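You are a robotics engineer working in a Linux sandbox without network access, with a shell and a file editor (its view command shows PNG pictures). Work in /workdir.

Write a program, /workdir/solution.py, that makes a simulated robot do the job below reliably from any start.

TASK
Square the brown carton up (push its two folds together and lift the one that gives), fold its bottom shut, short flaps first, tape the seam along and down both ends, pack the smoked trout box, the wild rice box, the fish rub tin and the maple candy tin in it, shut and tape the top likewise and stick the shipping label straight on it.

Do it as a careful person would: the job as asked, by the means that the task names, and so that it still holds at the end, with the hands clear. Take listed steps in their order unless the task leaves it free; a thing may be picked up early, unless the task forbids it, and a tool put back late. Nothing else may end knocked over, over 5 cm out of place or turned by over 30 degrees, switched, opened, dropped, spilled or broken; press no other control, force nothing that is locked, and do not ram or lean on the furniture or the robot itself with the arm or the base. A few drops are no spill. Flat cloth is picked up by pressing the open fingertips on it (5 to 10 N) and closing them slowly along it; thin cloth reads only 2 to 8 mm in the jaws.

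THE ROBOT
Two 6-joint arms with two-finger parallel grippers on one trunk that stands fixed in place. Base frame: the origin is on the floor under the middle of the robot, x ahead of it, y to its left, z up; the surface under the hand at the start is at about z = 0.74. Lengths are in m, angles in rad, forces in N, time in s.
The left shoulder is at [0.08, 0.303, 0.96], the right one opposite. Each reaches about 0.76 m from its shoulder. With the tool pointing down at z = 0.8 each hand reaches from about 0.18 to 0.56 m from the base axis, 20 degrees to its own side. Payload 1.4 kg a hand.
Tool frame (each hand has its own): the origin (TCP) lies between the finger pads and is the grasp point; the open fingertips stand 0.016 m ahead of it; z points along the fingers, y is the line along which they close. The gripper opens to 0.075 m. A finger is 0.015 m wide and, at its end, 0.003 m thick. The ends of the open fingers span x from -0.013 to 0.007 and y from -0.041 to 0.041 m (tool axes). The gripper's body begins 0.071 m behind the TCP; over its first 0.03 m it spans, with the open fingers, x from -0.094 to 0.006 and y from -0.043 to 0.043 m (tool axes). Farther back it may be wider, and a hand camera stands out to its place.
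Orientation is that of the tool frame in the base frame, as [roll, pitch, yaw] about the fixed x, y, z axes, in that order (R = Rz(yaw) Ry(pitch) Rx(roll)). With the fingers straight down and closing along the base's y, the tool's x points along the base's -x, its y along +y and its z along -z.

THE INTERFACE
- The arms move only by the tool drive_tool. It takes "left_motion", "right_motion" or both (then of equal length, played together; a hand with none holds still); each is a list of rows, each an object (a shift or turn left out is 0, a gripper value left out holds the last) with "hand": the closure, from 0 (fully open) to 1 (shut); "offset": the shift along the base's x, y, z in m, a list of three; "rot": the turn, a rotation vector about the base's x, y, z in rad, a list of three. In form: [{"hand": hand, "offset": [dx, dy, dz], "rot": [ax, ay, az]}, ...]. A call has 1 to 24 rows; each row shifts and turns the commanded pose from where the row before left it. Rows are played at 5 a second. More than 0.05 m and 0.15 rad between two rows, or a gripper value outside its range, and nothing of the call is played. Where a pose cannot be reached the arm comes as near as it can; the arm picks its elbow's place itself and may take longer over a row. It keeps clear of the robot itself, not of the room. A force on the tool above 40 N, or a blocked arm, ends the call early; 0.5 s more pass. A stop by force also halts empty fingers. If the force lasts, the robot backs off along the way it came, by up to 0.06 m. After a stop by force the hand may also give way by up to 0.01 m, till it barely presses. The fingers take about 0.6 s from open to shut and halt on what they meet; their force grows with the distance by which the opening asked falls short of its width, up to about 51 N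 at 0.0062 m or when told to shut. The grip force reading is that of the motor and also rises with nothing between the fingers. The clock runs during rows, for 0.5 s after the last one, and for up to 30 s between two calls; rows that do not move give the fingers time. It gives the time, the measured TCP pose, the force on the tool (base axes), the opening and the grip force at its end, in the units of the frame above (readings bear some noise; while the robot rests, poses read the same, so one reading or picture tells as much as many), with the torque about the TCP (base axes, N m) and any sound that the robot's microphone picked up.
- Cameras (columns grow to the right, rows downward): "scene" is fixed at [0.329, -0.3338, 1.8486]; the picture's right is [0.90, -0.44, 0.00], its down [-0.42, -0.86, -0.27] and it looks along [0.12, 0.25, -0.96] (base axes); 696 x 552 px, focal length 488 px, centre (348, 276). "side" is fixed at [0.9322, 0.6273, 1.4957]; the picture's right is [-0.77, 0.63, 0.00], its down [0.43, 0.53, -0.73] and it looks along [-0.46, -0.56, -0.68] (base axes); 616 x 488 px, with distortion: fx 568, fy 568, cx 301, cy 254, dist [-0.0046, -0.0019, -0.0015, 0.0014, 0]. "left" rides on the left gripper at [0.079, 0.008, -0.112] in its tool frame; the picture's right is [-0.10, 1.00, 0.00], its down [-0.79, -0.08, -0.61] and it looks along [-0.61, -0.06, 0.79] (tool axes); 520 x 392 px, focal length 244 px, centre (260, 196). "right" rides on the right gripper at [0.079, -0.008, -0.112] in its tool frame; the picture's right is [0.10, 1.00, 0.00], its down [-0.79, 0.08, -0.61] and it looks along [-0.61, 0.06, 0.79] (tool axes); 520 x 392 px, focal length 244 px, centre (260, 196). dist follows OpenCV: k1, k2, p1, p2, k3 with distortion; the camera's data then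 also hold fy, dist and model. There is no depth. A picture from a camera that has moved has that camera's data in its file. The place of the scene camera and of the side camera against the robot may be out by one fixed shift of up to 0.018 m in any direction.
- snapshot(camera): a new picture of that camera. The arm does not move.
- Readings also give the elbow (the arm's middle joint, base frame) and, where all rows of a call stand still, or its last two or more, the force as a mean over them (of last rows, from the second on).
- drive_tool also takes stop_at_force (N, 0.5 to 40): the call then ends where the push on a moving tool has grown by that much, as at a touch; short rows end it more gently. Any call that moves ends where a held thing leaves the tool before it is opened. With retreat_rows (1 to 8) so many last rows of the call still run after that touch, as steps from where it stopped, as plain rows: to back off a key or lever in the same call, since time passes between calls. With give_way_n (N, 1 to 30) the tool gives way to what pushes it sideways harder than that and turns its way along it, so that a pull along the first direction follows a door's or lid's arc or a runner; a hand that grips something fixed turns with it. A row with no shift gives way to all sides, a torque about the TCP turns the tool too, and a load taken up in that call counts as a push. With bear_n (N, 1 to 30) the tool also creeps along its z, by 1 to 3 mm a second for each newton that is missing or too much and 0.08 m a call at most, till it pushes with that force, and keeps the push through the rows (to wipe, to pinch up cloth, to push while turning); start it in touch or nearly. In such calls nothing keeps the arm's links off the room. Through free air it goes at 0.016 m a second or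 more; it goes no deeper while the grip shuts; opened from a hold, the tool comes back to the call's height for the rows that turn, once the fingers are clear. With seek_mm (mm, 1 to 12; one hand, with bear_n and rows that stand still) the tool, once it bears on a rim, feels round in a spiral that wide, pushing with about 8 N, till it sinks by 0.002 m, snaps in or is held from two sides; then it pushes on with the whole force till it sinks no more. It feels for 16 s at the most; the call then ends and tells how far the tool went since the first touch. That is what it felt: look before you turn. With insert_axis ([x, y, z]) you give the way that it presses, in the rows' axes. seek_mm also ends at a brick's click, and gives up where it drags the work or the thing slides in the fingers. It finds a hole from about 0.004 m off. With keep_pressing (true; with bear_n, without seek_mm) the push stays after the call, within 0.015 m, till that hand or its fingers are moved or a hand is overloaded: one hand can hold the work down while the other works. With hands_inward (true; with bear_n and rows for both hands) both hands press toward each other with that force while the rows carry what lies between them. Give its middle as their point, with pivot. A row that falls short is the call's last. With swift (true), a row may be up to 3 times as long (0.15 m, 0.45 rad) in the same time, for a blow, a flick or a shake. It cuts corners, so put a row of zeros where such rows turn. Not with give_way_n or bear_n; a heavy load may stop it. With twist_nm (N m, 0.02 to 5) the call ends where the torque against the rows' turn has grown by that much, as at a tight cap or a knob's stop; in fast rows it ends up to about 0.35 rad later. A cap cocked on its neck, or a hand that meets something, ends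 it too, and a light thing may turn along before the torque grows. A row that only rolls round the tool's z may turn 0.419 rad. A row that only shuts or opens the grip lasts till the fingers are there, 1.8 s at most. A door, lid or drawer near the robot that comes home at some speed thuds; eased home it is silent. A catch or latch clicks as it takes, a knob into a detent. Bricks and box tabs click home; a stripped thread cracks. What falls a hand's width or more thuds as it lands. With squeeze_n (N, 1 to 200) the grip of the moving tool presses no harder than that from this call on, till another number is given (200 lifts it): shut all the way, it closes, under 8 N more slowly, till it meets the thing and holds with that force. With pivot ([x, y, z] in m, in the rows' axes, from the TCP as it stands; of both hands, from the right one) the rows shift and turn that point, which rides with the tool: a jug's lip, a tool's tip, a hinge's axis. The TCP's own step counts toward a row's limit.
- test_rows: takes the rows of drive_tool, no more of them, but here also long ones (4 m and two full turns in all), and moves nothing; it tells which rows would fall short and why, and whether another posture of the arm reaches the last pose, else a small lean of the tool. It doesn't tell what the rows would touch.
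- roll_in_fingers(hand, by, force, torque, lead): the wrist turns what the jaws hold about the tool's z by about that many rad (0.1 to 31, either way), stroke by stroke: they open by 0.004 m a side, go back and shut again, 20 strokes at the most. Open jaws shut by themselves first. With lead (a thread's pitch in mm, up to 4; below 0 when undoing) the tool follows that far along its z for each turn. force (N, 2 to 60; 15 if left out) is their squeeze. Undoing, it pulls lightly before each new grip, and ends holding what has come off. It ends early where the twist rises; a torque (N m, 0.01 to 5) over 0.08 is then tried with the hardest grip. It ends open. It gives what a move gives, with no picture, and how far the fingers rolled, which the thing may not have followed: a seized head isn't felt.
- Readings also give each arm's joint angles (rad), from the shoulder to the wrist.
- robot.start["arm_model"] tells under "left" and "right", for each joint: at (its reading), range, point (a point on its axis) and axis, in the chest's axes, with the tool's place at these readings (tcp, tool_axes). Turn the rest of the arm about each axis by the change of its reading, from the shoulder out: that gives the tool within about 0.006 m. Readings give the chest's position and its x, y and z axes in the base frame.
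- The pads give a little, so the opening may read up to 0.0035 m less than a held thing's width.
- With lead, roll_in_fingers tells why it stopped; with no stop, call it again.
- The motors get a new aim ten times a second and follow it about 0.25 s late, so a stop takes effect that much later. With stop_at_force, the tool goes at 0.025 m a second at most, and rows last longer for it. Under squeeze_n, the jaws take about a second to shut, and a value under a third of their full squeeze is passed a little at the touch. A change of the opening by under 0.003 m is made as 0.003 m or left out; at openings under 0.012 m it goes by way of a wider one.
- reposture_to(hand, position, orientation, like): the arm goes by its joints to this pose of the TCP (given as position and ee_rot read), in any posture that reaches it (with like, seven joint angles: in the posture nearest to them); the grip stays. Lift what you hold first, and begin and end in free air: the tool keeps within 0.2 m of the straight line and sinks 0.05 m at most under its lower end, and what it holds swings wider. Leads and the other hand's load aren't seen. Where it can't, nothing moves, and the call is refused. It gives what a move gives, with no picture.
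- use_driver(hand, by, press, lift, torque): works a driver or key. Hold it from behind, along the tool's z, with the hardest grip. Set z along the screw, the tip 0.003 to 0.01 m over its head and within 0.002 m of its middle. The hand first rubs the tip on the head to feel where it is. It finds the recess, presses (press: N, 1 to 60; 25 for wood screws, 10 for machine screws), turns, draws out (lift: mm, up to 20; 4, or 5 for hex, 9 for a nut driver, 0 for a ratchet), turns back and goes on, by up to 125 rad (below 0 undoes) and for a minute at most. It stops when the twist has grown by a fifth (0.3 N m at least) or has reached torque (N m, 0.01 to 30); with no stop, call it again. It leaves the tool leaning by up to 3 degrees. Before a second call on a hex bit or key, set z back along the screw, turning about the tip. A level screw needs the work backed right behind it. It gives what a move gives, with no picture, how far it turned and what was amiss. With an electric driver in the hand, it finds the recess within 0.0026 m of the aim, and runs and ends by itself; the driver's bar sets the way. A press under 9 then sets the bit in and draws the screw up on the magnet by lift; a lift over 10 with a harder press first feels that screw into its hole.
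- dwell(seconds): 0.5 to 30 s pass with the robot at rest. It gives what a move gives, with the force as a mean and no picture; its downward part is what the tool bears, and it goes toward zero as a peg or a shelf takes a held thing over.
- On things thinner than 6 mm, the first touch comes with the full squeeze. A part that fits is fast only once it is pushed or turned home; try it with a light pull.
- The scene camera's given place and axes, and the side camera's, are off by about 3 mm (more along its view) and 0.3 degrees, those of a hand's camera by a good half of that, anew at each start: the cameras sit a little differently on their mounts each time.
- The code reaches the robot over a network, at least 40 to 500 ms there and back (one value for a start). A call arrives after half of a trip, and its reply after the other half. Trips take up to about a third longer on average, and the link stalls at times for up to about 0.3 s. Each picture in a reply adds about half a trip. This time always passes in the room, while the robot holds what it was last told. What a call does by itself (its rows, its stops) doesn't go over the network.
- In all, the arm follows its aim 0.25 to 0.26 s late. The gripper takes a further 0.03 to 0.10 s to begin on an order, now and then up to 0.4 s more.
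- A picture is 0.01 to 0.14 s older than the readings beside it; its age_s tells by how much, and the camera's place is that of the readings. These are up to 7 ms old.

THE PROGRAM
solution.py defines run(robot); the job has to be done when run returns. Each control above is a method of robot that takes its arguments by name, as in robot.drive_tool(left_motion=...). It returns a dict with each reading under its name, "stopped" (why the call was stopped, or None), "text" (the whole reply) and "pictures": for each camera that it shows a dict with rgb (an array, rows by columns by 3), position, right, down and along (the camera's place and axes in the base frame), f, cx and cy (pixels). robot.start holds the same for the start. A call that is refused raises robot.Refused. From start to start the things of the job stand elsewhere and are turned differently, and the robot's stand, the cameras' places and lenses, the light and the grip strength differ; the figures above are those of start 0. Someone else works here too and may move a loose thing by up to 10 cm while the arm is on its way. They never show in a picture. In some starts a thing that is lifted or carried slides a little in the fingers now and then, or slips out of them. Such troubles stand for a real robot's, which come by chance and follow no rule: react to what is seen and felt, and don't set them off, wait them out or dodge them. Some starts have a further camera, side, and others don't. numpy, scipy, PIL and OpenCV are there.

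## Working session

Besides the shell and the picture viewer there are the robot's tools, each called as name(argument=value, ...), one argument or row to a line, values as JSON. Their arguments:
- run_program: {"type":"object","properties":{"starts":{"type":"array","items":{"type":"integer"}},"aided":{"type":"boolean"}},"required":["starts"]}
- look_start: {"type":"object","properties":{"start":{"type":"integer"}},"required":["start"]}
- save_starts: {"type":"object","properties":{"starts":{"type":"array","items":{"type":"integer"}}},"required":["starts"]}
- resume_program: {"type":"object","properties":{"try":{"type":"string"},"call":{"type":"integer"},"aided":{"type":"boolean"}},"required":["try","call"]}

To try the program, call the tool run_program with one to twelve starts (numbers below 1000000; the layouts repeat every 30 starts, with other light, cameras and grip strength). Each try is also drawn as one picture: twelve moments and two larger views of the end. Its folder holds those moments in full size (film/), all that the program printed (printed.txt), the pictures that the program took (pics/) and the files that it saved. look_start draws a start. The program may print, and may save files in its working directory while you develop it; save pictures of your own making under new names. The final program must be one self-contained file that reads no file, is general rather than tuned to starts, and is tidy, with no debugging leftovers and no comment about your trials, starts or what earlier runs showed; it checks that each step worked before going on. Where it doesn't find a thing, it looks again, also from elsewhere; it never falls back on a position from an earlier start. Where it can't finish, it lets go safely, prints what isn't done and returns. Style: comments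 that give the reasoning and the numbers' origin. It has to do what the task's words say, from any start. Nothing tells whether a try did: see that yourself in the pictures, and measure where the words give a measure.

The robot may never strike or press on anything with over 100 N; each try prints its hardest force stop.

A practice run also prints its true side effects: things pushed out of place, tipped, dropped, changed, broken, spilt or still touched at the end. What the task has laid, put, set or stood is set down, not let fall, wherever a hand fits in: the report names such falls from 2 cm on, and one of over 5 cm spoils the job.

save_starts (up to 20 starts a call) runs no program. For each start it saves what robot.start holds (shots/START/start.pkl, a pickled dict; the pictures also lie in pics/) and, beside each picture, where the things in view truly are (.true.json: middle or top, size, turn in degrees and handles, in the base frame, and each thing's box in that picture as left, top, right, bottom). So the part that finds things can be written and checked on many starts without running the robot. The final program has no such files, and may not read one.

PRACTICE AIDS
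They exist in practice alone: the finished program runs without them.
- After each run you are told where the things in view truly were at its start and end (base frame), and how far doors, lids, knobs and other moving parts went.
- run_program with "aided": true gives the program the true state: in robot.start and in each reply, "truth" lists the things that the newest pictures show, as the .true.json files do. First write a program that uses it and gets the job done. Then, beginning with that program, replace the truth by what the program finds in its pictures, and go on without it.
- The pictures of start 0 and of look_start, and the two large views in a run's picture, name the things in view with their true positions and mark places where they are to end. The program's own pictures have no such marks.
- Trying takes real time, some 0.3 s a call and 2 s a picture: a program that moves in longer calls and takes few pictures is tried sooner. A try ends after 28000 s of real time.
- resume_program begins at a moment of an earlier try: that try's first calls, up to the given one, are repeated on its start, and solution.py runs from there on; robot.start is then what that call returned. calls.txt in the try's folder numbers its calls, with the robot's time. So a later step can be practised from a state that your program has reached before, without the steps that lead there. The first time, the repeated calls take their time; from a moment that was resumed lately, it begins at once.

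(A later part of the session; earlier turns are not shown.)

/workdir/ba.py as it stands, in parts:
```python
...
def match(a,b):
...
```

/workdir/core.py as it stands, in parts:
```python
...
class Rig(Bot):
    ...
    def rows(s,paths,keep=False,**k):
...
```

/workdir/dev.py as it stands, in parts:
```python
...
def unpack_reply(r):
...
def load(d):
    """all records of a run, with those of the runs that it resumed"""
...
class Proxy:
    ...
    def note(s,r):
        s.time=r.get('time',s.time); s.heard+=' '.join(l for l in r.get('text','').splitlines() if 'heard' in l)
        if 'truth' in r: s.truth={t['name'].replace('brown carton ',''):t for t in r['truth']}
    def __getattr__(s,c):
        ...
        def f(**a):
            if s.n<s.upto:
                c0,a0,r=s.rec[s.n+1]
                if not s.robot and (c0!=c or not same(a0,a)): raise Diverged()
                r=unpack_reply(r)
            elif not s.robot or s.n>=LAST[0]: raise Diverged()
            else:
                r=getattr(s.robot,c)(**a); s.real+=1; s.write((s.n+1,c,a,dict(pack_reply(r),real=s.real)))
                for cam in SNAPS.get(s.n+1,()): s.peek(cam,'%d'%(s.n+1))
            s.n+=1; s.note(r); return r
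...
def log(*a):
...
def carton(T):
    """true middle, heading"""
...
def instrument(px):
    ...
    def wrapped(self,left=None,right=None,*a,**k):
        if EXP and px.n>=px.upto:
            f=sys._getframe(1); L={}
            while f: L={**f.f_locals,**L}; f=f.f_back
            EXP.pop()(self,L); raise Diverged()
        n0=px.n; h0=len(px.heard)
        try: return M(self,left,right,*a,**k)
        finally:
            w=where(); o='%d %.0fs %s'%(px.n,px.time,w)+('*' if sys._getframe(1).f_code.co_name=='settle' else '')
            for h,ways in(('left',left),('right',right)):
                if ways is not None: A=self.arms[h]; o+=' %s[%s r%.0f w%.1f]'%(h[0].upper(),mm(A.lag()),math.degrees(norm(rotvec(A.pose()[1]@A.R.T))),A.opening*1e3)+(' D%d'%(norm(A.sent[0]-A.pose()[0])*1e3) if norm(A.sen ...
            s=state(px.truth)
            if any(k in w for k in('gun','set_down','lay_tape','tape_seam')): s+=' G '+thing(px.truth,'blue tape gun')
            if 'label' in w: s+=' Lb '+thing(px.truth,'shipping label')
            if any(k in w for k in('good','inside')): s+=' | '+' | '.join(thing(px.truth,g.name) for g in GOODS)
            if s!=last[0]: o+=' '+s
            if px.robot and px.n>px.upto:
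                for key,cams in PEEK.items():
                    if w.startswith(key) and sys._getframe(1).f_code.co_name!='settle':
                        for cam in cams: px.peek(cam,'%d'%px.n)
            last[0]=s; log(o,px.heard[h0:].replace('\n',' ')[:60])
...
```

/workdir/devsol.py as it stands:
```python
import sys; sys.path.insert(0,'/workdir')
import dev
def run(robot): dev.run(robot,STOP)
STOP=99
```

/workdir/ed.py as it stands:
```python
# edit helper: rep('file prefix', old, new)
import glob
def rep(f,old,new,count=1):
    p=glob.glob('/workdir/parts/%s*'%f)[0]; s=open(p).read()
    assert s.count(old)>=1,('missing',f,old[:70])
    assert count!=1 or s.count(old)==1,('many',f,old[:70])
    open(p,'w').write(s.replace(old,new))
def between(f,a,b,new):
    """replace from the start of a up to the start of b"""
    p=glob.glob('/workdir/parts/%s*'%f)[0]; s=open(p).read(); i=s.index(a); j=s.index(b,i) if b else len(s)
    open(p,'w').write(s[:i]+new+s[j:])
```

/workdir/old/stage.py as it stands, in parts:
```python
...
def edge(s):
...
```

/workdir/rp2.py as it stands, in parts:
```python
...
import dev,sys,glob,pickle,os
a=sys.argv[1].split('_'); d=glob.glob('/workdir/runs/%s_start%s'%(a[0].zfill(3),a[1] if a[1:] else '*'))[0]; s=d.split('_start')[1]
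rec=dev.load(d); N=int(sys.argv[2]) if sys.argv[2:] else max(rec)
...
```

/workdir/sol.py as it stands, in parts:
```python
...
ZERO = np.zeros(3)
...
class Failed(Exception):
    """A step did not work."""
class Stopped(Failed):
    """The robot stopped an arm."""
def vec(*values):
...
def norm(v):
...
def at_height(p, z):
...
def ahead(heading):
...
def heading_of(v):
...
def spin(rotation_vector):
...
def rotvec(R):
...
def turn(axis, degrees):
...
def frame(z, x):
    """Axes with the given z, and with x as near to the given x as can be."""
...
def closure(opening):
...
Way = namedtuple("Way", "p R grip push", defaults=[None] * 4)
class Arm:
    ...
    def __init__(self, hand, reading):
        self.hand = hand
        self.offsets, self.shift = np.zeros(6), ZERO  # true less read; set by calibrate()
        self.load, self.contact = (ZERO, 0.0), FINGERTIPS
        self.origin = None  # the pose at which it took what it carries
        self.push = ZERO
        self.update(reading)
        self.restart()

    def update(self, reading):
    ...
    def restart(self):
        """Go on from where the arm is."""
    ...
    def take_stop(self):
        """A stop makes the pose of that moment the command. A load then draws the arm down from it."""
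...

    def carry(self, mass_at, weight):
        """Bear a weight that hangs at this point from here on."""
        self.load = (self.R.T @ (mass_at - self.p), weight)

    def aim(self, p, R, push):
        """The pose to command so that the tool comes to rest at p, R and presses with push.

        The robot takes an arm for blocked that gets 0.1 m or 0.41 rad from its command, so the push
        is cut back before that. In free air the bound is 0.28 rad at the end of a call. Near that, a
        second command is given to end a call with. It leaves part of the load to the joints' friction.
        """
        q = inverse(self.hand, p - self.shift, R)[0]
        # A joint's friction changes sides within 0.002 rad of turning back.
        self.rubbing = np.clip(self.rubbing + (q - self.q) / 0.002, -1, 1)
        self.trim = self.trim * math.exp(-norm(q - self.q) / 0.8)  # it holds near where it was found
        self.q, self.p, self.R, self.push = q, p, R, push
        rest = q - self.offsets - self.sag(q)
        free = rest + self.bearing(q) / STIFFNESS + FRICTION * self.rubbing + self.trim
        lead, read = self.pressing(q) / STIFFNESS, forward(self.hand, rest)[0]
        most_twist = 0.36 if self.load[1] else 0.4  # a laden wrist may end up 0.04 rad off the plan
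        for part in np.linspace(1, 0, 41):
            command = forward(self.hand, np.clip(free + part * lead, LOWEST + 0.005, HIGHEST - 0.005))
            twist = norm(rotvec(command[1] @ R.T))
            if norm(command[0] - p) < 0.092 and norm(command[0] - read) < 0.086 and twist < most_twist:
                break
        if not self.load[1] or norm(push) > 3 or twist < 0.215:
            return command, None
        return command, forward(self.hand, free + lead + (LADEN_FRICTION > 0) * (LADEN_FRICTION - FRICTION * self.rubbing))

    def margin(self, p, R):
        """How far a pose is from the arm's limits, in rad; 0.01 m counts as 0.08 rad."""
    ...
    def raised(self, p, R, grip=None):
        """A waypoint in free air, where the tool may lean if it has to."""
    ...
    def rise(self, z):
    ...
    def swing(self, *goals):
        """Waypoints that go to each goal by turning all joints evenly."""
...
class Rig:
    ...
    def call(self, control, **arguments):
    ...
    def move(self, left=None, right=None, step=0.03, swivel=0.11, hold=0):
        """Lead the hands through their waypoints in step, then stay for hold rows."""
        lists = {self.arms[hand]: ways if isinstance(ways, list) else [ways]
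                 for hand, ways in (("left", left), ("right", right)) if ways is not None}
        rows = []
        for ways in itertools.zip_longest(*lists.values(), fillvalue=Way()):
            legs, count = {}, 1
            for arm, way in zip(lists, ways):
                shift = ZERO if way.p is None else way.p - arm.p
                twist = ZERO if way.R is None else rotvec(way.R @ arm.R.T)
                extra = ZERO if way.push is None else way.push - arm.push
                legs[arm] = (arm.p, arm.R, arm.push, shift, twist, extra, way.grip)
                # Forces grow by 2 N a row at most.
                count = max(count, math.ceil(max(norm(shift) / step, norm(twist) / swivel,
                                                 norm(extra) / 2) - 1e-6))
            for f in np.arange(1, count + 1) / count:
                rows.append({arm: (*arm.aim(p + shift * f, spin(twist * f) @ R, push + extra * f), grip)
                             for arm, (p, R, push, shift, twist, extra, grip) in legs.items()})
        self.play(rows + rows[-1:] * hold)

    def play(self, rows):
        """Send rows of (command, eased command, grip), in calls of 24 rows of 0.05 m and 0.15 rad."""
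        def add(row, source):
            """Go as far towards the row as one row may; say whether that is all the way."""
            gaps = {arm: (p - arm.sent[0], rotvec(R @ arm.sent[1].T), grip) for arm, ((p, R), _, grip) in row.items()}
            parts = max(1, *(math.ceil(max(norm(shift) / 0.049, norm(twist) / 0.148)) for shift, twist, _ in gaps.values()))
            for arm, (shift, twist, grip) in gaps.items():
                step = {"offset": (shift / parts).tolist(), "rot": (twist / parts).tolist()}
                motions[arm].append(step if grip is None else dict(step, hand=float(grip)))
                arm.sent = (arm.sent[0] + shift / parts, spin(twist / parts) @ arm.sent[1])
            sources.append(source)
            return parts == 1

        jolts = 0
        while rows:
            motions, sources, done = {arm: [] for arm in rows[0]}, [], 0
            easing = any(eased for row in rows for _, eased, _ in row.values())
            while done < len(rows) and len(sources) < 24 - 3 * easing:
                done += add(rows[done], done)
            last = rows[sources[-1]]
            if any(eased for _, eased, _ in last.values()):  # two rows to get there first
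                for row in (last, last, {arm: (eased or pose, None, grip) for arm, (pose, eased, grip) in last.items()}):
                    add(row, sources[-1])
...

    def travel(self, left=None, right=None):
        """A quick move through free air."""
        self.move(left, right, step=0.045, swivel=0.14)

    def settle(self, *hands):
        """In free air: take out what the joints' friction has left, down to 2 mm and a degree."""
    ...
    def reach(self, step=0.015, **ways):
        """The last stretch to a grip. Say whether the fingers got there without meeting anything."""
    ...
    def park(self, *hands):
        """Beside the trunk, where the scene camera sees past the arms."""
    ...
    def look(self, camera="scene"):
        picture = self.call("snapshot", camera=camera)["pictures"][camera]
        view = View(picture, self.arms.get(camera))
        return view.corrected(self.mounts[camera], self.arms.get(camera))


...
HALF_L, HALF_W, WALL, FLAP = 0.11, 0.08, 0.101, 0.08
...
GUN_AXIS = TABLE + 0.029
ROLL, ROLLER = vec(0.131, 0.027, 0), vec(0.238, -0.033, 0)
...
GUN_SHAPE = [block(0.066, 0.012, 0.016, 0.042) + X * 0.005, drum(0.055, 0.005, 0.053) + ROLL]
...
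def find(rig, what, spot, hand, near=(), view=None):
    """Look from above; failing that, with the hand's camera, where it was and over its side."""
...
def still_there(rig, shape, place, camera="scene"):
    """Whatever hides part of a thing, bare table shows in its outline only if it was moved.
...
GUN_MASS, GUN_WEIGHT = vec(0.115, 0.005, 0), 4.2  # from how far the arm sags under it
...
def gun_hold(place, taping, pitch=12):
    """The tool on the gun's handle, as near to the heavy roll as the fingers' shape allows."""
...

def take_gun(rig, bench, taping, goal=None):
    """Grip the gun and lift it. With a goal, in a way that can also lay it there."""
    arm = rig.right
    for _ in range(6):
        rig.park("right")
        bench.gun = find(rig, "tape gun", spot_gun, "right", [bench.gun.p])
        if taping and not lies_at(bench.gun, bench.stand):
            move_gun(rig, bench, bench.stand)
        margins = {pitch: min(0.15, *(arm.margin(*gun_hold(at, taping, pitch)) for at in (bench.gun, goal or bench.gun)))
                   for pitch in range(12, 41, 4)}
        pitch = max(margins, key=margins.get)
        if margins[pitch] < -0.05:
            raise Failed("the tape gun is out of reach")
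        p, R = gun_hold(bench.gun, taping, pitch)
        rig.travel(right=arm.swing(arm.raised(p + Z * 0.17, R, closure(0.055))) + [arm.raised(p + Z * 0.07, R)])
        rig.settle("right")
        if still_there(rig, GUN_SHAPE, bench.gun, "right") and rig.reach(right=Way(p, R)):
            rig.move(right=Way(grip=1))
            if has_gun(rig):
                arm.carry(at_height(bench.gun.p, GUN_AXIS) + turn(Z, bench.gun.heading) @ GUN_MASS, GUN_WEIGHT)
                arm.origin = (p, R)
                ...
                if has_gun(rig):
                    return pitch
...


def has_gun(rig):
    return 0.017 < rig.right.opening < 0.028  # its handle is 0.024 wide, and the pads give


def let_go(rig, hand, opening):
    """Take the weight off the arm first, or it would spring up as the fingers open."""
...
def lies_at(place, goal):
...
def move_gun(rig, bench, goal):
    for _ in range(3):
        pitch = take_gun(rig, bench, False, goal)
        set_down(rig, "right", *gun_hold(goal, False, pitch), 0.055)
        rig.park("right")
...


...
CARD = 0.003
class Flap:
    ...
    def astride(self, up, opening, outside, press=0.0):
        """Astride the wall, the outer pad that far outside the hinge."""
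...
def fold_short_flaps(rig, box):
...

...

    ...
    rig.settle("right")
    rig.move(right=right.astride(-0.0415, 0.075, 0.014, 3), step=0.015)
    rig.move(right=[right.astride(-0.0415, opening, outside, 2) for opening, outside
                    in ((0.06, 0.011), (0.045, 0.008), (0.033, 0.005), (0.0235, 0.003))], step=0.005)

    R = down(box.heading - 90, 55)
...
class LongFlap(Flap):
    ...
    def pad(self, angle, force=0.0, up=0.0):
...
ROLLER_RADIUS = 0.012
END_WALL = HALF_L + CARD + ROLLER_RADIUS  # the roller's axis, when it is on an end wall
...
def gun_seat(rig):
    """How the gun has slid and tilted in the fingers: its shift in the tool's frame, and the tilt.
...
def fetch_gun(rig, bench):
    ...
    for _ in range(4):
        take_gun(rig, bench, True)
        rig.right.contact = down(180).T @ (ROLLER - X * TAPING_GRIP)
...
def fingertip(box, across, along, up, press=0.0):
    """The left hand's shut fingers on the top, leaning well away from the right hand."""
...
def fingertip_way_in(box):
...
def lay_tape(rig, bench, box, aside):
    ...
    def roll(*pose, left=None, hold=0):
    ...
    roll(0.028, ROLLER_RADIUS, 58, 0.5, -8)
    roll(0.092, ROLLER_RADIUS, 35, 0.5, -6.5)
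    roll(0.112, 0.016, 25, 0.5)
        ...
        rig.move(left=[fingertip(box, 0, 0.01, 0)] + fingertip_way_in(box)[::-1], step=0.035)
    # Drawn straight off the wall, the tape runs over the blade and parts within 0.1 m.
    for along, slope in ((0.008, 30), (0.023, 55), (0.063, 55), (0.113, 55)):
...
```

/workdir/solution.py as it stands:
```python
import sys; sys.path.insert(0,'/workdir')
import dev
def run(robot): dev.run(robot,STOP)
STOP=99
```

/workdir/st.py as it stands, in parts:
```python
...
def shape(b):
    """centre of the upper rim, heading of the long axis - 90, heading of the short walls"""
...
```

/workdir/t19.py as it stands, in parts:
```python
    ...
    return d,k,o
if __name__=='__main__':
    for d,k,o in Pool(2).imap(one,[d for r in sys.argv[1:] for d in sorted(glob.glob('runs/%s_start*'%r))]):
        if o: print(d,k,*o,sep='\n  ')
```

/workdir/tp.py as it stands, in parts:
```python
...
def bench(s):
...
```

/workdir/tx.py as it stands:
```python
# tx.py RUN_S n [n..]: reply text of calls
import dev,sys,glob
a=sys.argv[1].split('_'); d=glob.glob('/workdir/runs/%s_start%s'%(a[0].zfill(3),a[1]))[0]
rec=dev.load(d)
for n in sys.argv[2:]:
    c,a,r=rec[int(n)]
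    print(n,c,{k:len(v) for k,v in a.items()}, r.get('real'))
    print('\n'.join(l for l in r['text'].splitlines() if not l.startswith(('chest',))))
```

```bash
cd /workdir && ./lg 101_1 577 588 | cut -c1-140; ./py tx.py 101_1 582 | grep -i "stop\|right_pos\|right_contact\|heard\|elbow"; ./lg 101_19 245 254 | cut -c1-140;  ./py tx.py 101_19 250 | grep -i "stop\|right_pos\|right_contact\|heard\|elbow"; grep -c "" runs/101_start16/log.txt; grep "^==\|is_taped [TF]\|contrast\|gun_seat" runs/101_start16/log.txt | cut -c1-100
```

```text
577 = gun_seat ((0.00229 0 -0.00989) -6.01) T h -61,0,-8 tilt -1.8
579 set_down:1217 R[-4,-2,0 r1 w21.8] T[90 94 90 90] G 261,-278,788 y-66 t19 
583 set_down:1219 R[-2,1,2 r0 w21.8] T[- 94 90 90] G 262,-276,769 y-65 t1 
584 set_down:1220 R[-1,1,2 r1 w21.8] T[- 94 90 90] G 262,-276,769 y-64 t1 
585 set_down:1220 R[-5,3,-3 r2 w54.7] T[- 94 90 90] G 262,-276,769 y-64 t0 
586 set_down:1221 R[-10,2,-5 r2 w54.7] T[90 94 90 90] G 262,-276,769 y-64 t0 
588 tape_seam:1945 L[-3,-2,-1 r1] R[-9,6,-6 r2 w54.7] G 262,-276,769 y-64 t0 
left_elbow: [0.0841, 0.311, 1.2239]
right_position: [0.2869, -0.3225, 0.7686]
right_contact_force: [0.9, 1.2, 0.9]
right_elbow: [0.119, -0.296, 1.2211]
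stops so far: 1, the hardest at 40 N
stopped in row 3 (right hand): the force on the tool passed its limit at 40 N (the readings are from after the stop); the commanded pose is now the measured one
245 feel_slide:1811 R[11,13,2 r5 w21.8] 
246 feel_slide:1815 R[2,2,-6 r1 w21.8] B[90 94 90 90] 
247 set_down:1217 R[-4,-15,6 r5 w21.8] B[90 94 90 90] G 257,-292,791 y-95 t5 
251 set_down:1219 R[-1,-9,17 r4 w21.8] B[91 94 90 90] G 262,-287,769 y-96 t0 
252 set_down:1220 R[-2,-9,17 r4 w21.8] 
253 set_down:1220 R[3,14,-6 r4 w54.7] 
254 set_down:1221 R[-1,11,-3 r3 w54.7] 
left_elbow: [0.2049, 0.2061, 1.175]
right_position: [0.2548, -0.3361, 0.7885]
right_contact_force: [0.5, -1.0, 3.2]
right_elbow: [0.1069, -0.2949, 1.223]
stops so far: 1, the hardest at 40 N
stopped in row 3 (right hand): the force on the tool passed its limit at 40 N (the readings are from after the stop); the commanded pose is now the measured one
912
== 0 lay the tape gun ready (call 48, 110 s)
== 1 make room (call 67, 142 s)
== 2 square the carton up (call 98, 190 s)
== 3 stand it bottom up (call 133, 257 s)
== 4 fold its bottom shut (call 152, 285 s)
== 5 tape its bottom (call 215, 402 s)
314  = gun_seat ((0.00351 0 0.00298) -0.789) T h -61,-1,0 tilt -1.8
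347  = gun_seat ((0.00301 0 0.000587) -2.44) T h -58,-4,5 tilt -0.8
365  = gun_seat ((0.00401 0 0.00155) -1.63) T h -61,0,0 tilt -2.0
376  = contrast 52 50 51 51 49 50 51 51 51 51 52 53 53
379  = contrast 31 47 41 44
380  = contrast 47 45 48 51
381  = is_taped True 
== 6 turn it upright (call 381, 707 s)
== 7 pack the goods (call 399, 747 s)
== 8 fold its top shut (call 506, 906 s)
== 9 tape its top (call 570, 1018 s)
594  = gun_seat ((0.00307 0 0.00125) -2.45) T h -61,0,1 tilt -1.7
627  = gun_seat ((0.00911 0 -0.000975) -2.57) T h -51,-4,10 tilt 1.0
645  = gun_seat ((0.0162 0 -0.00912) -8.46) T h -43,0,3 tilt 0.4
656  = contrast 51 49 49 49 47 48 47 47 49 51 50 49 0
659  = contrast 28 8 4 47
660  = contrast 57 53 51 53
661  = is_taped False 
685  = gun_seat ((0.003 0 0.00195) -2.03) T h -62,0,-1 tilt -2.3
718  = gun_seat ((0.00284 0 0.000589) -3.27) T h -59,-4,8 tilt -1.1
735  = gun_seat ((0.00384 0 0.000702) -2.58) T h -61,0,1 tilt -2.0
746  = contrast 50 48 50 49 49 49 47 46 50 48 50 51 1
749  = contrast 23 9 6 44
750  = contrast 67 55 54 50
751  = is_taped False 
776  = gun_seat ((0.00356 0 0.000352) -2.05) T h -60,0,-1 tilt -1.7
809  = gun_seat ((0.00381 0 0.0016) -1.23) T h -58,-4,7 tilt -0.7
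826  = gun_seat ((0.0038 0 -0.00312) -4.29) T h -60,1,-1 tilt -2.2
837  = contrast 49 49 49 45 49 49 49 47 50 48 49 51 51
840  = contrast 20 47 46 48
841  = contrast 68 59 55 51
842  = is_taped True 
== 10 stick the label on (call 842, 1548 s)
== 11 put the tape gun back (call 880, 1630 s)
== END 916 1699.7
```

```bash
cd /workdir && ./lg 101_19 200 245 | grep "seat\|feel\|use_gun\|heard" | cut -c1-140; ./lg 101_16 215 314 | grep "spot_gun\|reach:396\|take_gun:119[04]\|heard\|hold_seam:1724\|set_down:1221" | cut -c1-130; cat > mr.py <<'E'
# mr.py RUN_S cols scale n[:x0,y0,x1,y1] ...: montage of recorded pictures
import dev,sys,glob
from sol import *
a=sys.argv[1].split('_'); rec=dev.load(glob.glob('runs/%s_start%s'%(a[0].zfill(3),a[1]))[0]); cols=int(sys.argv[2]); sc=float(sys.argv[3]); ims=[]
for s in sys.argv[4:]:
    n=int(s.split(':')[0]); im=dev.unpack_reply(rec[n][2])['pictures'][rec[n][1]['camera']]['rgb'][...,::-1]
    if ':' in s: x0,y0,x1,y1=map(int,s.split(':')[1].split(',')); im=im[y0:y1,x0:x1]
    im=cv2.resize(im,None,fx=sc,fy=sc,interpolation=cv2.INTER_CUBIC); cv2.putText(im,str(n),(3,14),0,.5,(0,255,255),1); ims.append(im)
H=max(i.shape[0] for i in ims); W=max(i.shape[1] for i in ims); ims=[np.pad(i,((0,H-i.shape[0]),(0,W-i.shape[1]),(0,0))) for i in ims]
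while len(ims)%cols: ims.append(0*ims[0])
cv2.imwrite('v/m.png',np.vstack([np.hstack(ims[i:i+cols]) for i in range(0,len(ims),cols)]))
E
./py mr.py 101_16 3 0.85 656:150,100,550,450 659 749 837:150,100,550,450 840 841
```

```text
236 = gun_seat None T h -53,-3,-6 tilt -27.3
237 = gun_seat None T h -53,-3,-6 tilt -27.3
238 feel_slide:1809 R[0,-2,-8 r2 w21.8] B[90 94 90 90] 
239 feel_slide:1811 R[0,-1,-7 r2 w21.8] c 442,-110,871 h-2.3 t90 w92 B[90 94 90 90] 
240 feel_slide:1811 R[0,0,-8 r2 w21.8] 
241 feel_slide:1811 R[1,0,-8 r2 w21.8] 
242 feel_slide:1811 R[1,-1,-8 r2 w21.8] 
243 feel_slide:1811 R[0,0,-7 r2 w21.8] 
244 feel_slide:1811 R[3,3,-4 r2 w21.8] 
245 feel_slide:1811 R[11,13,2 r5 w21.8] 
222 hold_seam:1724 L[-3,3,9 r1 w56.6] D96 B[90 94 90 90] T[-0 - -1 2] 
224 = spot_gun None T -
226 = spot_gun 525,-338 h-70.9 right T -
232 reach:396 R[0,-3,3 r0 w55.1] B[90 94 90 90] 
234 take_gun:1190 R[1,1,0 r0 w22.0] B[90 94 90 90] G 527,-335,769 y-70 t0 
236 take_gun:1194 R[0,0,5 r1] c 448,-119,871 h0.0 t90 w92 B[90 94 90 90] G 509,-319,769 y-74 t0 
242 = spot_gun None T -
244 = spot_gun 503,-323 h-77.2 right T -
246 = spot_gun None T -
248 = spot_gun 503,-322 h-76.1 right T -
254 reach:396 R[8,9,32 r5 w55.1] c 450,-119,871 h-0.3 t90 w92 
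257 = spot_gun None T -
259 = spot_gun 503,-322 h-76.1 right T -
265 reach:396 R[8,8,33 r5 w55.1] c 450,-119,871 h0.0 t90 w92 
268 = spot_gun None T -
270 = spot_gun 502,-320 h-76.5 right T -
276 reach:396 R[6,11,34 r6 w55.1] c 450,-119,871 h-0.3 t90 w92 
279 = spot_gun None T -
281 = spot_gun 503,-323 h-75.8 right T -
287 reach:396 R[0,1,0 r1 w55.1] B[90 94 90 90] 
290 take_gun:1190 R[1,-2,-1 r1 w21.7] B[90 94 90 90] G 504,-320,769 y-76 t1 
291 take_gun:1194 R[-3,-2,-6 r2 w21.7] c 451,-119,871 h0.0 t90 w92 B[90 94 90 90] G 497,-318,905 y-76 t0 
298 set_down:1221 R[0,1,-4 r0 w54.7] c 451,-119,871 h0.0 t90 w92 B[90 94 90 90] T[-0 - - 3] G - 
300 = spot_gun None T -
302 = spot_gun 522,-329 h-72.0 right T -
309 reach:396 R[-1,0,0 r0 w54.7] B[90 94 90 90] 
310 take_gun:1190 R[1,-1,0 r0 w21.7] B[90 94 90 90] G 523,-327,769 y-72 t1 
311 take_gun:1194 R[-4,-2,-7 r1 w21.7] c 452,-119,871 h-0.3 t90 w92 B[90 94 90 90] G 515,-327,903 y-72 t1 
```

View /workdir/v/m.png

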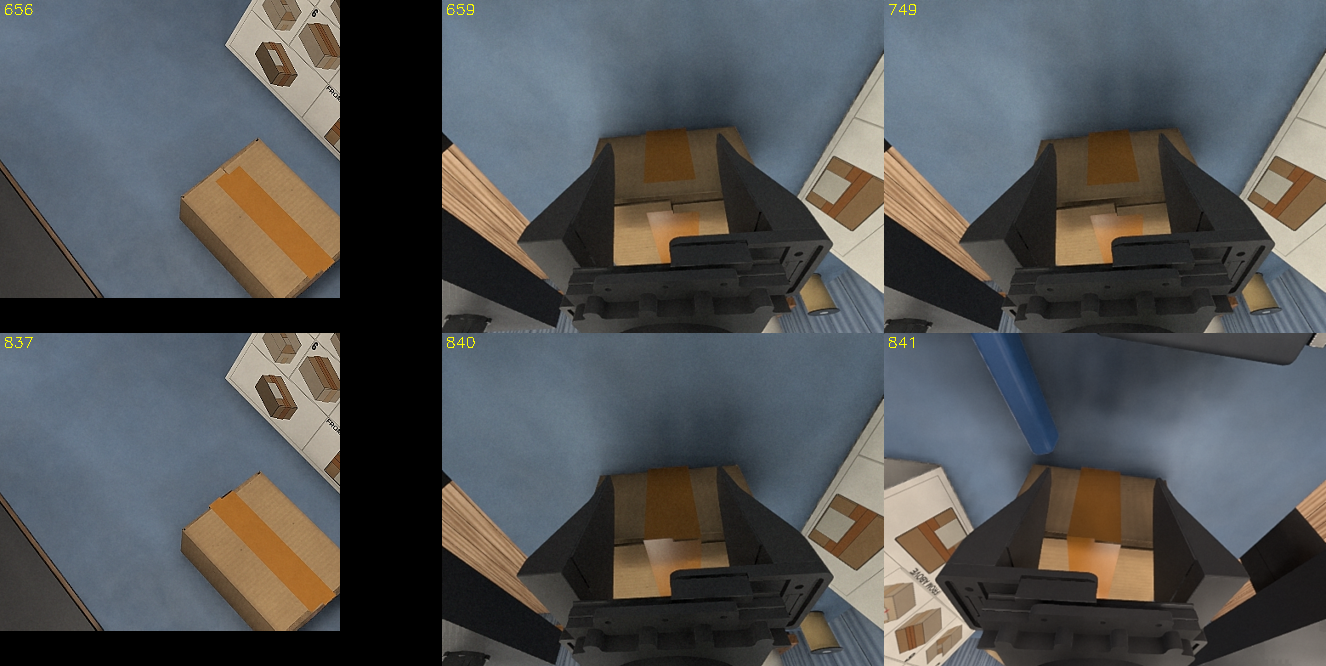

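```bash
cd /workdir && cat > t23.py <<'E'
# true offset of the roller from the seam (mm, across) at the stages of each strip
import dev,sys,glob,re
from dev import *
from multiprocessing import Pool
def one(d):
    rec=dev.load(d); L=open(d+'/log.txt').read().splitlines(); out=[]; cur=[]; c=None; ends=[]
    for l in L:
        m=re.match(r'(\d+) \d+s (\w+):(\d+)',l)
        if m:
            T={t['name'].replace('brown carton ',''):t for t in rec[int(m.group(1))][2].get('truth',[])}
            c=dev.carton(T) or c
            if m.group(2)=='lay_tape' and 'R[' in l and 'blue tape gun' in T and c:
                g=T['blue tape gun']; h=vec(*g['handles'][0]); v=vec(*g['centre'])-h; a=ahead(c[1])
                cur.append((int(m.group(3)),((h-c[0])@a+v@a*.238/norm(v))*1e3))
        if '= contrast' in l: ends.append(min(map(int,l.split()[3:])))
        if 'is_taped T' in l or 'is_taped F' in l:
            if len(cur)>25:
                k=sorted({x for x,_ in cur}); f=lambda i:np.mean([y for x,y in cur if x==k[i]])
                out.append('[%s w%.0f t%.0f,%.0f,%.0f f%.0f,%.0f %s]'%(l.split()[3][0],f(5),f(10),f(11),f(12),f(-4),f(-3),ends))
            cur=[]; ends=[]
    return d[5:].replace('start','')+' '+' '.join(out)
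if __name__=='__main__':
    for o in Pool(2).imap(one,[d for r in sys.argv[1:] for d in sorted(glob.glob('runs/%s_start*'%r))]): print(o)
E
./py t23.py 099 101; grep -h "lay_tape" runs/101_start16/log.txt | cut -d' ' -f3 | sort -u | tr '\n' ' '; ./lg 101_16 621 641 | cut -c1-150
```

```text
099_12 
099_15 [T w1 t-5,0,3 f-1,-3 [8, 35, 35]] [T w-7 t-1,2,-1 f-0,-2 [8, 31, 41]]
099_17 [T w3 t-5,-2,-2 f-4,-5 [21, 34, 41]]
099_18 [T w10 t6,7,3 f-15,-15 [43, 25, 40]] [T w2 t0,2,1 f-1,-0 [43, 20, 49]]
099_20 [T w6 t-2,-1,2 f3,1 [35, 38, 44]] [T w2 t-1,3,6 f5,3 [33, 42, 50]]
099_22 [T w-27 t-16,-11,-9 f-8,-9 [49, 41, 51]] [T w2 t-2,4,2 f-2,-4 [47, 44, 52]]
099_23 [T w11 t1,10,15 f9,5 [9, 41, 40]] [T w10 t1,8,10 f5,7 [8, 43, 36]]
099_25 [T w6 t-0,-3,-3 f-3,-5 [52, 44, 40]] [T w1 t-5,-0,4 f3,1 [52, 30, 44]]
099_26 [T w1 t-2,-2,-4 f-10,-10 [24, 36, 44]] [T w-4 t-4,-1,0 f1,3 [24, 38, 52]]
099_27 [T w1 t-7,-4,-3 f-12,-14 [9, 44, 45]] [T w0 t-3,1,6 f1,2 [11, 42, 49]]
099_28 [T w-4 t-0,1,-2 f-13,-13 [8, 37, 39]] [T w-4 t-5,-2,1 f-5,-6 [7, 47, 46]]
099_29 
101_0 [T w-4 t-2,1,4 f1,0 [7, 20, 47]] [T w-11 t-3,2,6 f2,2 [9, 38, 44]]
101_1 [T w-34 t-30,-18,-9 f-9,-9 [23, 42, 47]] [T w-4 t-10,-5,-4 f-3,-2 [18, 39, 44]]
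101_10 [T w0 t-1,-0,1 f-8,-7 [6, 38, 37]] [T w-10 t-6,-3,4 f-4,-7 [8, 45, 42]]
101_12 [T w7 t0,4,4 f0,-5 [9, 34, 48]] [T w-0 t-0,3,6 f5,7 [8, 23, 48]]
101_14 [T w-4 t-2,1,2 f-0,-3 [17, 37, 42]] [T w-10 t-7,-3,0 f2,0 [16, 40, 50]]
101_16 [T w-0 t-3,-3,1 f-4,-6 [49, 31, 45]] [F w-18 t-4,-2,2 f3,2 [0, 4, 51]] [F w-2 t5,12,15 f9,10 [1, 6, 50]] [T w-15 t-8,-3,4 f2,1 [45, 20, 51]]
101_19 [T w-3 t0,-1,-2 f-7,-7 [47, 43, 44]] [T w-8 t-1,0,6 f4,1 [49, 42, 47]]
101_2 [T w-1 t-3,-2,1 f-6,-8 [39, 19, 42]]
101_29 [T w-3 t-2,-2,1 f-2,-6 [8, 41, 35]] [T w-1 t-0,6,6 f4,5 [8, 40, 45]]
101_4 [T w-4 t-0,4,3 f-2,-2 [13, 46, 42]] [T w-6 t-3,-0,7 f5,4 [9, 39, 47]]
101_5 
101_6 [T w0 t-2,-1,-1 f-3,-4 [53, 43, 32]]
lay_tape:1854 lay_tape:1856 lay_tape:1857* lay_tape:1858 lay_tape:1862 lay_tape:1863 lay_tape:1864 lay_tape:1866 lay_tape:1867 lay_tape:1868 lay_tape:1870 lay_tape:1874 lay_tape:1876 lay_tape:1877 lay_tape:1878 lay_tape:1880 lay_tape:1882 lay_tape:1883 lay_tape:1885* lay_tape:1886 lay_tape:1887 lay_tape:1888 lay_tape:1889 lay_tape:1890 lay_tape:1892 lay_tape:1895 622 lay_tape:1874 L[0,0,0 r0] c 449,-118,792 h2.6 t90 w92 T[90 95 90 90] G 454,-139,1092 y-94 t89 
623 lay_tape:1876 R[0,-6,-2 r2 w21.7] T[90 95 90 90] G 452,-3,1073 y-91 t90 heard: rip, rip
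624 lay_tape:1877 R[-1,-6,-3 r2 w21.7] T[90 95 90 90] G 449,139,1018 y-90 t90 heard: rip, rip
625 lay_tape:1878 R[0,-7,1 r2 w21.7] T[90 95 90 90] G 448,184,998 y-90 t91 
626 lay_tape:1880 R[0,-9,2 r1 w21.7] G 449,232,945 y-91 t91 
627 = gun_seat ((0.00911 0 -0.000975) -2.57) T h -51,-4,10 tilt 1.0
628 lay_tape:1882 R[-1,-9,2 r1 w21.7] G 451,238,905 y-91 t91 
629 lay_tape:1883 L[0,-1,2 r1] c 449,-118,792 h2.6 t90 w92 T[90 95 90 90] G 451,238,905 y-91 t91 
632 lay_tape:1886 L[2,-1,7 r1] D96 T[90 95 90 90] G 451,239,905 y-91 t91 
633 lay_tape:1887 R[-1,-6,-12 r2 w21.7] T[90 95 90 90] G 447,232,888 y-90 t91 
634 lay_tape:1888 R[1,-6,-11 r2 w21.7] T[90 95 90 90] G 447,232,890 y-90 t91 heard: snap, rip
635 lay_tape:1889 R[1,-7,-2 r2 w21.7] T[90 95 90 90] G 449,231,866 y-90 t92 heard: rip, snap, rip
636 lay_tape:1890 R[0,-7,-2 r1 w21.7] T[90 95 90 90] G 451,233,865 y-90 t91 
638 lay_tape:1892 L[0,0,-1 r1] G 451,233,865 y-91 t91 
639 lay_tape:1895 R[0,-8,-10 r1 w21.7] G 450,195,923 y-91 t90 
640 lay_tape:1895 R[2,-7,-6 r1 w21.7] T[90 95 90 90] G 452,131,993 y-92 t89 
641 lay_tape:1895 R[0,-6,0 r2 w21.7] T[90 95 90 90] G 451,169,1001 y-92 t90 
```

```bash
cd /workdir && cat > t24.py <<'E'
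# true roller (along, up from the top) at the last press on top and the first press on the far wall
import dev,sys,glob,re
from dev import *
from multiprocessing import Pool
def one(d):
    rec=dev.load(d); L=open(d+'/log.txt').read().splitlines(); out=[]; cur=[]; c=None; off=None
    for n in sorted(rec):
        g=[t for t in rec[n][2].get('truth',[]) if t['name']=='blue tape gun']
        if g and g[0]['tilt']==0: g=g[0]; off=turn(Z,-g['yaw'])@(vec(*g['centre'])-vec(*g['handles'][0])); break
    for l in L:
        m=re.match(r'(\d+) \d+s (\w+):(\d+)',l)
        if m:
            T={t['name'].replace('brown carton ',''):t for t in rec[int(m.group(1))][2].get('truth',[])}
            c=dev.carton(T) or c
            if m.group(2)=='lay_tape' and 'R[' in l and 'blue tape gun' in T and c:
                g=T['blue tape gun']; h=vec(*g['handles'][0]); v=vec(*g['centre'])-h; a=ahead(c[1])
                G=frame(-a,v)@turn(Z,-heading_of(off)); r=h+G@ROLLER-c[0]
                cur.append((int(m.group(3)),r@ahead(c[1]+90)*1e3,(r[2]-WALL/2-CARD)*1e3,'S'*l.count('snap')))
        if 'is_taped T' in l or 'is_taped F' in l:
            if len(cur)>25:
                k=sorted({x[0] for x in cur}); f=lambda i:'%.0f,%.0f%s'%[x for x in cur if x[0]==k[i]][-1][1:]
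                out.append('[%s %s]'%(l.split()[3][0],' '.join(f(i) for i in(-9,-8,-5,-4,-3))))
            cur=[]
    return d[5:].replace('start','')+' '+' '.join(out)
if __name__=='__main__':
    for o in Pool(2).imap(one,[d for r in sys.argv[1:] for d in sorted(glob.glob('runs/%s_start*'%r))]): print(o)
E
./py t24.py 099 101
```

```text
099_12 
099_15 [T 104,7 123,21 138,-29 124,-28 125,-60] [T 101,7 122,19 134,-41 123,-33 123,-60S]
099_17 [T 104,8 121,19 135,-42 124,-30 123,-60]
099_18 [T 81,11 103,18 124,-24 123,-27 122,-57] [T 93,10 117,24 125,-35 123,-31 122,-57S]
099_20 [T 93,11 112,26 123,-35 123,-30 122,-57] [T 92,10 116,25 125,-32 122,-30 122,-61S]
099_22 [T 96,9 116,21 130,-36 119,-25 119,-54] [T 101,11 123,23 131,-38 120,-30 120,-58S]
099_23 [T 110,6 121,32 134,-30 124,-23 123,-44] [T 103,8 125,23 134,-41 124,-34 123,-58S]
099_25 [T 96,8 113,24 125,-39 123,-32 123,-60] [T 98,8 118,24 127,-37 123,-35 122,-60S]
099_26 [T 94,10 115,23 127,-41 122,-34 122,-61] [T 95,10 120,22 128,-34 122,-31 123,-57S]
099_27 [T 102,11 119,25 132,-33 123,-25 122,-56] [T 101,12 121,26 130,-32 121,-23 121,-52S]
099_28 [T 101,9 121,22 133,-30 123,-24 123,-58] [T 103,9 126,20 132,-38 123,-34 123,-64S]
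099_29 
101_0 [T 94,10 114,21 129,-40 123,-33 123,-61] [T 95,10 117,22 126,-36 122,-32 122,-60S]
101_1 [T 97,8 114,22 127,-35 119,-31 119,-58] [T 102,10 123,26 133,-34 123,-31 123,-53]
101_10 [T 99,7 118,20 127,-40 124,-34 124,-63] [T 103,7 122,24 129,-35 123,-32 123,-58S]
101_12 [T 99,10 119,24 128,-40 123,-32 122,-58] [T 102,10 123,23 129,-35 121,-32 121,-58S]
101_14 [T 94,10 117,25 128,-36 122,-31 122,-54] [T 99,10 120,27 129,-29 122,-27 122,-54S]
101_16 [T 96,11 115,19 126,-37 123,-27 122,-56] [F 79,11 104,16 123,-37 122,-33S 122,-59S] [F 89,11 110,21 123,-41 122,-35 121,-61S] [T 93,10 111,23 123,-35 122,-30 122,-58S]
101_19 [T 98,13 116,26 127,-32 121,-22 121,-54] [T 89,12 114,23 126,-31 121,-31 121,-56S]
101_2 [T 98,9 119,22 127,-40 123,-35 123,-60]
101_29 [T 97,10 114,26 127,-33 124,-29 123,-54] [T 98,9 118,27 128,-29 122,-26 122,-52]
101_4 [T 99,11 116,24 132,-37 120,-27 121,-55] [T 98,11 119,23 131,-31 122,-28 121,-54S]
101_5 
101_6 [T 97,10 120,23 133,-36 122,-29 121,-55]
```

```bash
cd /workdir && cat > e1.py <<'E'
from ed import *
# far wall
between('80','    roll(0.092, ROLLER_RADIUS, 35','    # Drawn straight off','''    # The tape snaps where the roller skips more than 0.06 m of the way, so it presses close to the edge.
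    roll(0.097, ROLLER_RADIUS, 35, 0.5, -6.5)
    roll(0.114, 0.016, 25, 0.5)
    # Any lower, and the arm would be at full stretch, with its elbow down on the trunk.
    roll(END_WALL + 0.012, 0.011, 12)
    seat = gun_seat(rig) or seat
    roll(END_WALL + 0.012, -0.025, 12)
    rig.move(left=fingertip_way_in(box) + [fingertip(box, 0, 0.01, 0.03)], step=0.035)
    try:
        rig.settle("left")
        rig.move(left=[fingertip(box, 0, 0.01, 0), fingertip(box, 0, 0.01, 0, 12)], step=0.012)
        roll(END_WALL, -0.025, 12)
        roll(END_WALL, -0.025, 12, -6.5)
        roll(END_WALL, -0.064, 12, -6.5, -1)
        roll(END_WALL + 0.003, -0.064, 12)
    finally:
        rig.move(left=[fingertip(box, 0, 0.01, 0)] + fingertip_way_in(box)[::-1], step=0.035)
''')
# short flap
rep('75','''    rig.move(right=right.astride(-0.0415, 0.075, 0.014, 3), step=0.015)
    rig.move(right=[right.astride(-0.0415, opening, outside, 2) for opening, outside
                    in ((0.06, 0.011), (0.045, 0.008), (0.033, 0.005), (0.0235, 0.003))], step=0.005)
''','''    # The fingers narrow on the way down, or the inner one would get past the flap's edge and jam.
    rig.move(right=[right.astride(-0.02, 0.075, 0.016, 3), right.astride(-0.0415, 0.062, 0.013, 3)], step=0.015)
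    rig.move(right=[right.astride(-0.0415, opening, outside, 2) for opening, outside
                    in ((0.054, 0.011), (0.044, 0.008), (0.033, 0.005), (0.0235, 0.003))], step=0.005)
''')
# motion
rep('20','''        self.push = ZERO
        self.update(reading)''','''        self.daring = 1.0  # the share of the bounds in aim() that it uses
        self.update(reading)''')
rep('20','''        most_twist = 0.36 if self.load[1] else 0.4  # a laden wrist may end up 0.04 rad off the plan
''','''        bounds = vec(0.092, 0.086, 0.36 if self.load[1] else 0.385) * self.daring  # a laden wrist strays more
''')
rep('20','''            if norm(command[0] - p) < 0.092 and norm(command[0] - read) < 0.086 and twist < most_twist:
''','''            if np.all((norm(command[0] - p), norm(command[0] - read), twist) < bounds):
''')
rep('20','''    def carry(self''','''    def plan(self):
        return Way(self.p, self.R, None, self.push)

    def carry(self''')
between('20','        rows = []\n        for ways in itertools','        def add(row, source)','''        plans = [{arm: arm.plan() for arm in lists}]
        for ways in itertools.zip_longest(*lists.values(), fillvalue=Way()):
            legs, count = {}, 1
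            for (arm, (p, R, _, push)), way in zip(plans[-1].items(), ways):
                shift = ZERO if way.p is None else way.p - p
                twist = ZERO if way.R is None else rotvec(way.R @ R.T)
                extra = ZERO if way.push is None else way.push - push
                legs[arm] = (p, R, push, shift, twist, extra, way.grip)
                # Forces grow by 2 N a row at most.
                count = max(count, math.ceil(max(norm(shift) / step, norm(twist) / swivel, norm(extra) / 2) - 1e-6))
            plans += [{arm: Way(p + shift * f, spin(twist * f) @ R, grip, push + extra * f)
                       for arm, (p, R, push, shift, twist, extra, grip) in legs.items()}
                      for f in np.arange(1, count + 1) / count]
        plans = plans[1:] + plans[-1:] * hold
        mishaps = 0
        while plans:
            stopped, hand, plans = self.play(plans)
            if stopped:
                # A held thing "leaves" when a flap slides off the fingers, too; true losses show in
                # the opening. Arms this soft reach the force limit only in the jolt of a touch. And
                # one that is "blocked" while it presses has merely been led too far.
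                too_far = "blocked" in stopped and hand and norm(plans[0][self.arms[hand]].push) > 3
                mishaps += "held thing left" not in stopped
                if not hand or mishaps > 1 or not (too_far or "held thing left" in stopped or "passed its limit" in stopped):
                    for arm in self.arms.values():
                        arm.restart()
                    raise Stopped(f"an arm stopped ({stopped})")
                if too_far:
                    self.arms[hand].daring *= 0.92
                # The stop also takes the push from an arm that was holding still.
                plans = [{arm: plan.get(arm, arm.plan()) for arm in self.arms.values()} for plan in plans]
                for arm in self.arms.values():
                    arm.take_stop()

    def play(self, plans):
        """Send the plans in calls of 24 rows of 0.05 m and 0.15 rad.

        Returns why the robot stopped, if it did, the hand at fault, and the plans that are left.
        """
''')
between('20','        jolts = 0\n','    def travel','''        rows = [{arm: (*arm.aim(p, R, push), grip) for arm, (p, R, grip, push) in plan.items()} for plan in plans]
        easing, done = any(eased for row in rows for _, eased, _ in row.values()), 0
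        while done < len(rows):
            motions, sources = {arm: [] for arm in rows[0]}, []
            while done < len(rows) and len(sources) < 24 - 3 * easing:
                done += add(rows[done], done)
            last = rows[sources[-1]]
            if any(eased for _, eased, _ in last.values()):  # two rows to get there first
                for row in (last, last, {arm: (eased or pose, None, grip) for arm, (pose, eased, grip) in last.items()}):
                    add(row, sources[-1])
            reply = self.call("drive_tool", **{arm.hand + "_motion": m for arm, m in motions.items()})
            for arm in motions:
                arm.unsure |= "out of reach" in reply["text"]
            if reply["stopped"]:
                at = re.search(r"row (\\d+) \\((left|right)", reply["stopped"])
                return reply["stopped"], at and at[2], plans[sources[int(at[1]) - 1] if at else 0:]
        return None, None, []

''')
# the gun where it lies
between('60','def take_gun','def has_gun','''def taping_hold(arm, gun):
    """None where the wrist has not the turn for it. Fingers that close a little out of line turn the gun."""
    p, R = gun_hold(gun, True)
    holds = [(p, turn(Z, off) @ R) for off in (0, -4, 4, -8, 8, -12, 12)]
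    return next((hold for hold in holds if arm.margin(*hold) > 0.02), None)


def take_gun(rig, bench, goal=None):
    """Grip the gun and lift it: for taping, or in a way that can also lay it at a goal."""
    arm, reached, pitch = rig.right, True, 0
    for _ in range(6):
        rig.park("right")
        bench.gun = find(rig, "tape gun", spot_gun, "right", [bench.gun.p])
        if goal:
            margins = {pitch: min(0.15, *(arm.margin(*gun_hold(at, False, pitch)) for at in (bench.gun, goal)))
                       for pitch in range(12, 41, 4)}
            pitch = max(margins, key=margins.get)
            hold = gun_hold(bench.gun, False, pitch) if margins[pitch] > -0.05 else None
        else:
            if not taping_hold(arm, bench.gun) or not (reached or lies_at(bench.gun, bench.stand)):
                move_gun(rig, bench, bench.stand)
            hold = taping_hold(arm, bench.gun)
        if not hold:
            raise Failed("the tape gun is out of reach")
        p, R = hold
        rig.travel(right=arm.swing(arm.raised(p + Z * 0.17, R, closure(0.055))) + [arm.raised(p + Z * 0.07, R)])
        rig.settle("right")
        if still_there(rig, GUN_SHAPE, bench.gun, "right") and (reached := rig.reach(right=Way(p, R))):
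            rig.move(right=Way(grip=1))
            if has_gun(rig):
                arm.carry(at_height(bench.gun.p, GUN_AXIS) + turn(Z, bench.gun.heading) @ GUN_MASS, GUN_WEIGHT)
                arm.origin = hold
                rig.move(right=[arm.raised(p + Z * 0.04, R), arm.raised(p + Z * 0.14, R)], step=0.02)
                if has_gun(rig):
                    return pitch
            let_go(rig, "right", 0.055)
        rig.move(right=arm.rise(0.95))
    raise Failed("the tape gun could not be taken")


''')
rep('60','take_gun(rig, bench, False, goal)','take_gun(rig, bench, goal)')
rep('80','take_gun(rig, bench, True)','take_gun(rig, bench)')
E
./py e1.py && ./mk && grep -n "\.play(\|\.push = " sol.py; grep -h "stopped in row" -o runs/101*/calls.txt | wc -l; ./py -c "
import dev,glob,re,collections
C=collections.Counter()
for d in glob.glob('runs/101*')+glob.glob('runs/099*'):
    for n,(c,a,r) in dev.load(d).items():
        if r.get('stopped'): C[re.sub(r'\d+','N',r['stopped'])[:70]]+=1
print(C)"; python3 --version; ./py rp.py 101_2 442 1; ./py rp.py 101_5 268 1;./py rp.py 101_6 448 1
```

```text
248:        self.q, self.p, self.R, self.push = q, p, R, push
333:            stopped, hand, plans = self.play(plans)
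0
Counter({'stopped in row N (right hand): the held thing left the tool; the comma': 31, 'stopped in row N (left hand): the held thing left the tool; the comman': 5, 'stopped in row N (right hand): the arm was blocked; the commanded pose': 3, 'stopped in row N (right hand): the force on the tool passed its limit ': 2})
Python 3.13.15
stops in shut_bottom:1979 fold_shut:1759 fold_short_flaps:1620 move:333 play:377 call:305
101_start2 n 178 of 455 -> resume call 178
stops in shut_bottom:1979 fold_shut:1759 fold_short_flaps:1620 move:333 play:377 call:305
101_start5 n 203 of 317 -> resume call 203
stops in shut_bottom:1979 fold_shut:1759 fold_short_flaps:1620 move:333 play:377 call:305
101_start6 n 151 of 452 -> resume call 151
```

```bash
cd /workdir && sed -i 's/if not s.robot and (c0!=c or not same(a0,a)): raise Diverged()/if not s.robot and (c0!=c or TOL[0]<5 and not same(a0,a)): raise Diverged()/' dev.py && ./py rp.py 101_2 442 9; ./py rp.py 101_5 268 9;./py rp.py 101_6 448 9; sed -i 's/^STOP=99/STOP=99/' solution.py; cat > stopat.sh <<'E'
#!/bin/bash
sed "s/^STOP=.*/STOP=$1/" devsol.py > solution.py
E
chmod +x stopat.sh; ./stopat.sh 9
```

```text
stops in shut_top:1987 fold_shut:1759 fold_short_flaps:1620 move:333 play:377 call:305
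101_start2 n 442 of 455 -> resume call 442
stops in tape_bottom:1983 tape_seam:1969 use_gun:1927 lay_tape:1898 move:333 play:377 call:305
101_start5 n 268 of 317 -> resume call 268
stops in shut_top:1987 fold_shut:1766 fold_near_flap:1729 press_over:1675 move:333 play:377 call:305
101_start6 n 448 of 452 -> resume call 448
```

resume_program(
  try="101_start2",
  call=442,
  aided=true,
)

```text
start 2: the program ran to its end; ended at 935 s after 45 calls; force stops 0; side effects: none; picture: runs/102_start2/film.png
truly, at the start (base frame, m): brown carton middle [0.442, -0.006, 0.742], turned -77.0 degrees; smoked trout box middle [0.325, 0.241, 0.754], turned 119.0 degrees; brown carton inside top [0.399, -0.016, 0.823], turned -77.0 degrees; wild rice box middle [0.462, 0.411, 0.758], turned 36.0 degrees; fish rub tin middle [0.47, 0.194, 0.759], turned 95.0 degrees; maple candy tin middle [0.607, 0.275, 0.759], turned 88.0 degrees; shipping label middle [0.552, -0.555, 0.815], turned -110.0 degrees; blue tape gun middle [0.405, -0.379, 0.769], turned 1.0 degrees; label feeder middle [0.577, -0.564, 0.777], turned -110.0 degrees; brown carton right bottom flap middle [0.4, -0.211, 0.745], turned to -0.0 degrees (shut 90.0, open 0.0); brown carton back bottom flap middle [0.39, -0.182, 0.751], turned to 0.0 degrees (shut 90.0, open 0.0); brown carton right wall middle [0.486, -0.191, 0.745], turned to 2.0 degrees (shut 90.0, open 0.0); brown carton back wall middle [0.479, -0.161, 0.751], turned to 178.0 degrees (shut 90.0, open 0.0)
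truly, at the end (base frame, m): brown carton middle [0.535, -0.106, 0.792], turned -85.0 degrees; smoked trout box middle [0.445, -0.115, 0.757], turned -175.0 degrees; brown carton inside top [0.454, -0.114, 0.748], turned -85.0 degrees; wild rice box middle [0.444, -0.113, 0.789], turned 6.0 degrees; fish rub tin middle [0.408, -0.053, 0.767], turned 11.0 degrees; maple candy tin middle [0.487, -0.041, 0.767], turned 5.0 degrees; shipping label middle [0.552, -0.555, 0.815], turned -110.0 degrees; brown carton front top flap middle [0.503, -0.109, 0.869], turned to 51.1 degrees (shut 90.0, open 0.0); brown carton back top flap middle [0.403, -0.114, 0.869], turned to 50.9 degrees (shut 90.0, open 0.0); brown carton left top flap middle [0.445, -0.041, 0.84], turned to 88.7 degrees (shut 90.0, open 0.0); brown carton right top flap middle [0.461, -0.182, 0.836], turned to 95.0 degrees (shut 90.0, open 0.0); brown carton left wall middle [0.443, 0.0, 0.792], turned to 91.8 degrees (shut 90.0, open 0.0); brown carton right wall middle [0.464, -0.223, 0.792], turned to 91.8 degrees (shut 90.0, open 0.0); brown carton back wall middle [0.372, -0.117, 0.792], turned to 88.2 degrees (shut 90.0, open 0.0); brown carton front bottom flap middle [0.495, -0.11, 0.742], turned to 90.0 degrees (shut 90.0, open 0.0); brown carton left bottom flap middle [0.445, -0.041, 0.745], turned to 89.7 degrees (shut 90.0, open 0.0)
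truly, parts that move: brown carton right bottom flap turns from 90 (shut) to 0 (open) degrees: -0 at the start, -0.1 to 155.5 on the way, 91 at the end; brown carton back bottom flap turns from 90 (shut) to 0 (open) degrees: 0 at the start, -19.2 to 90.4 on the way, 90 at the end; brown carton right wall turns from 90 (shut) to 0 (open) degrees: 2 at the start, 2 to 135 on the way, 91.8 at the end; brown carton back wall turns from 90 (shut) to 0 (open) degrees: 178 at the start, 45 to 178 on the way, 88.2 at the end; brown carton left bottom flap turns from 90 (shut) to 0 (open) degrees: 0 at the start, -4.6 to 128 on the way, 89.7 at the end; brown carton left wall turns from 90 (shut) to 0 (open) degrees: 2 at the start, 2 to 135 on the way, 91.8 at the end; brown carton left top flap turns from 90 (shut) to 0 (open) degrees: 0 at the start, -5.6 to 125.4 on the way, 88.7 at the end; brown carton front top flap turns from 90 (shut) to 0 (open) degrees: 0 at the start, -0.8 to 90.4 on the way, 51.1 at the end
487 ok
```

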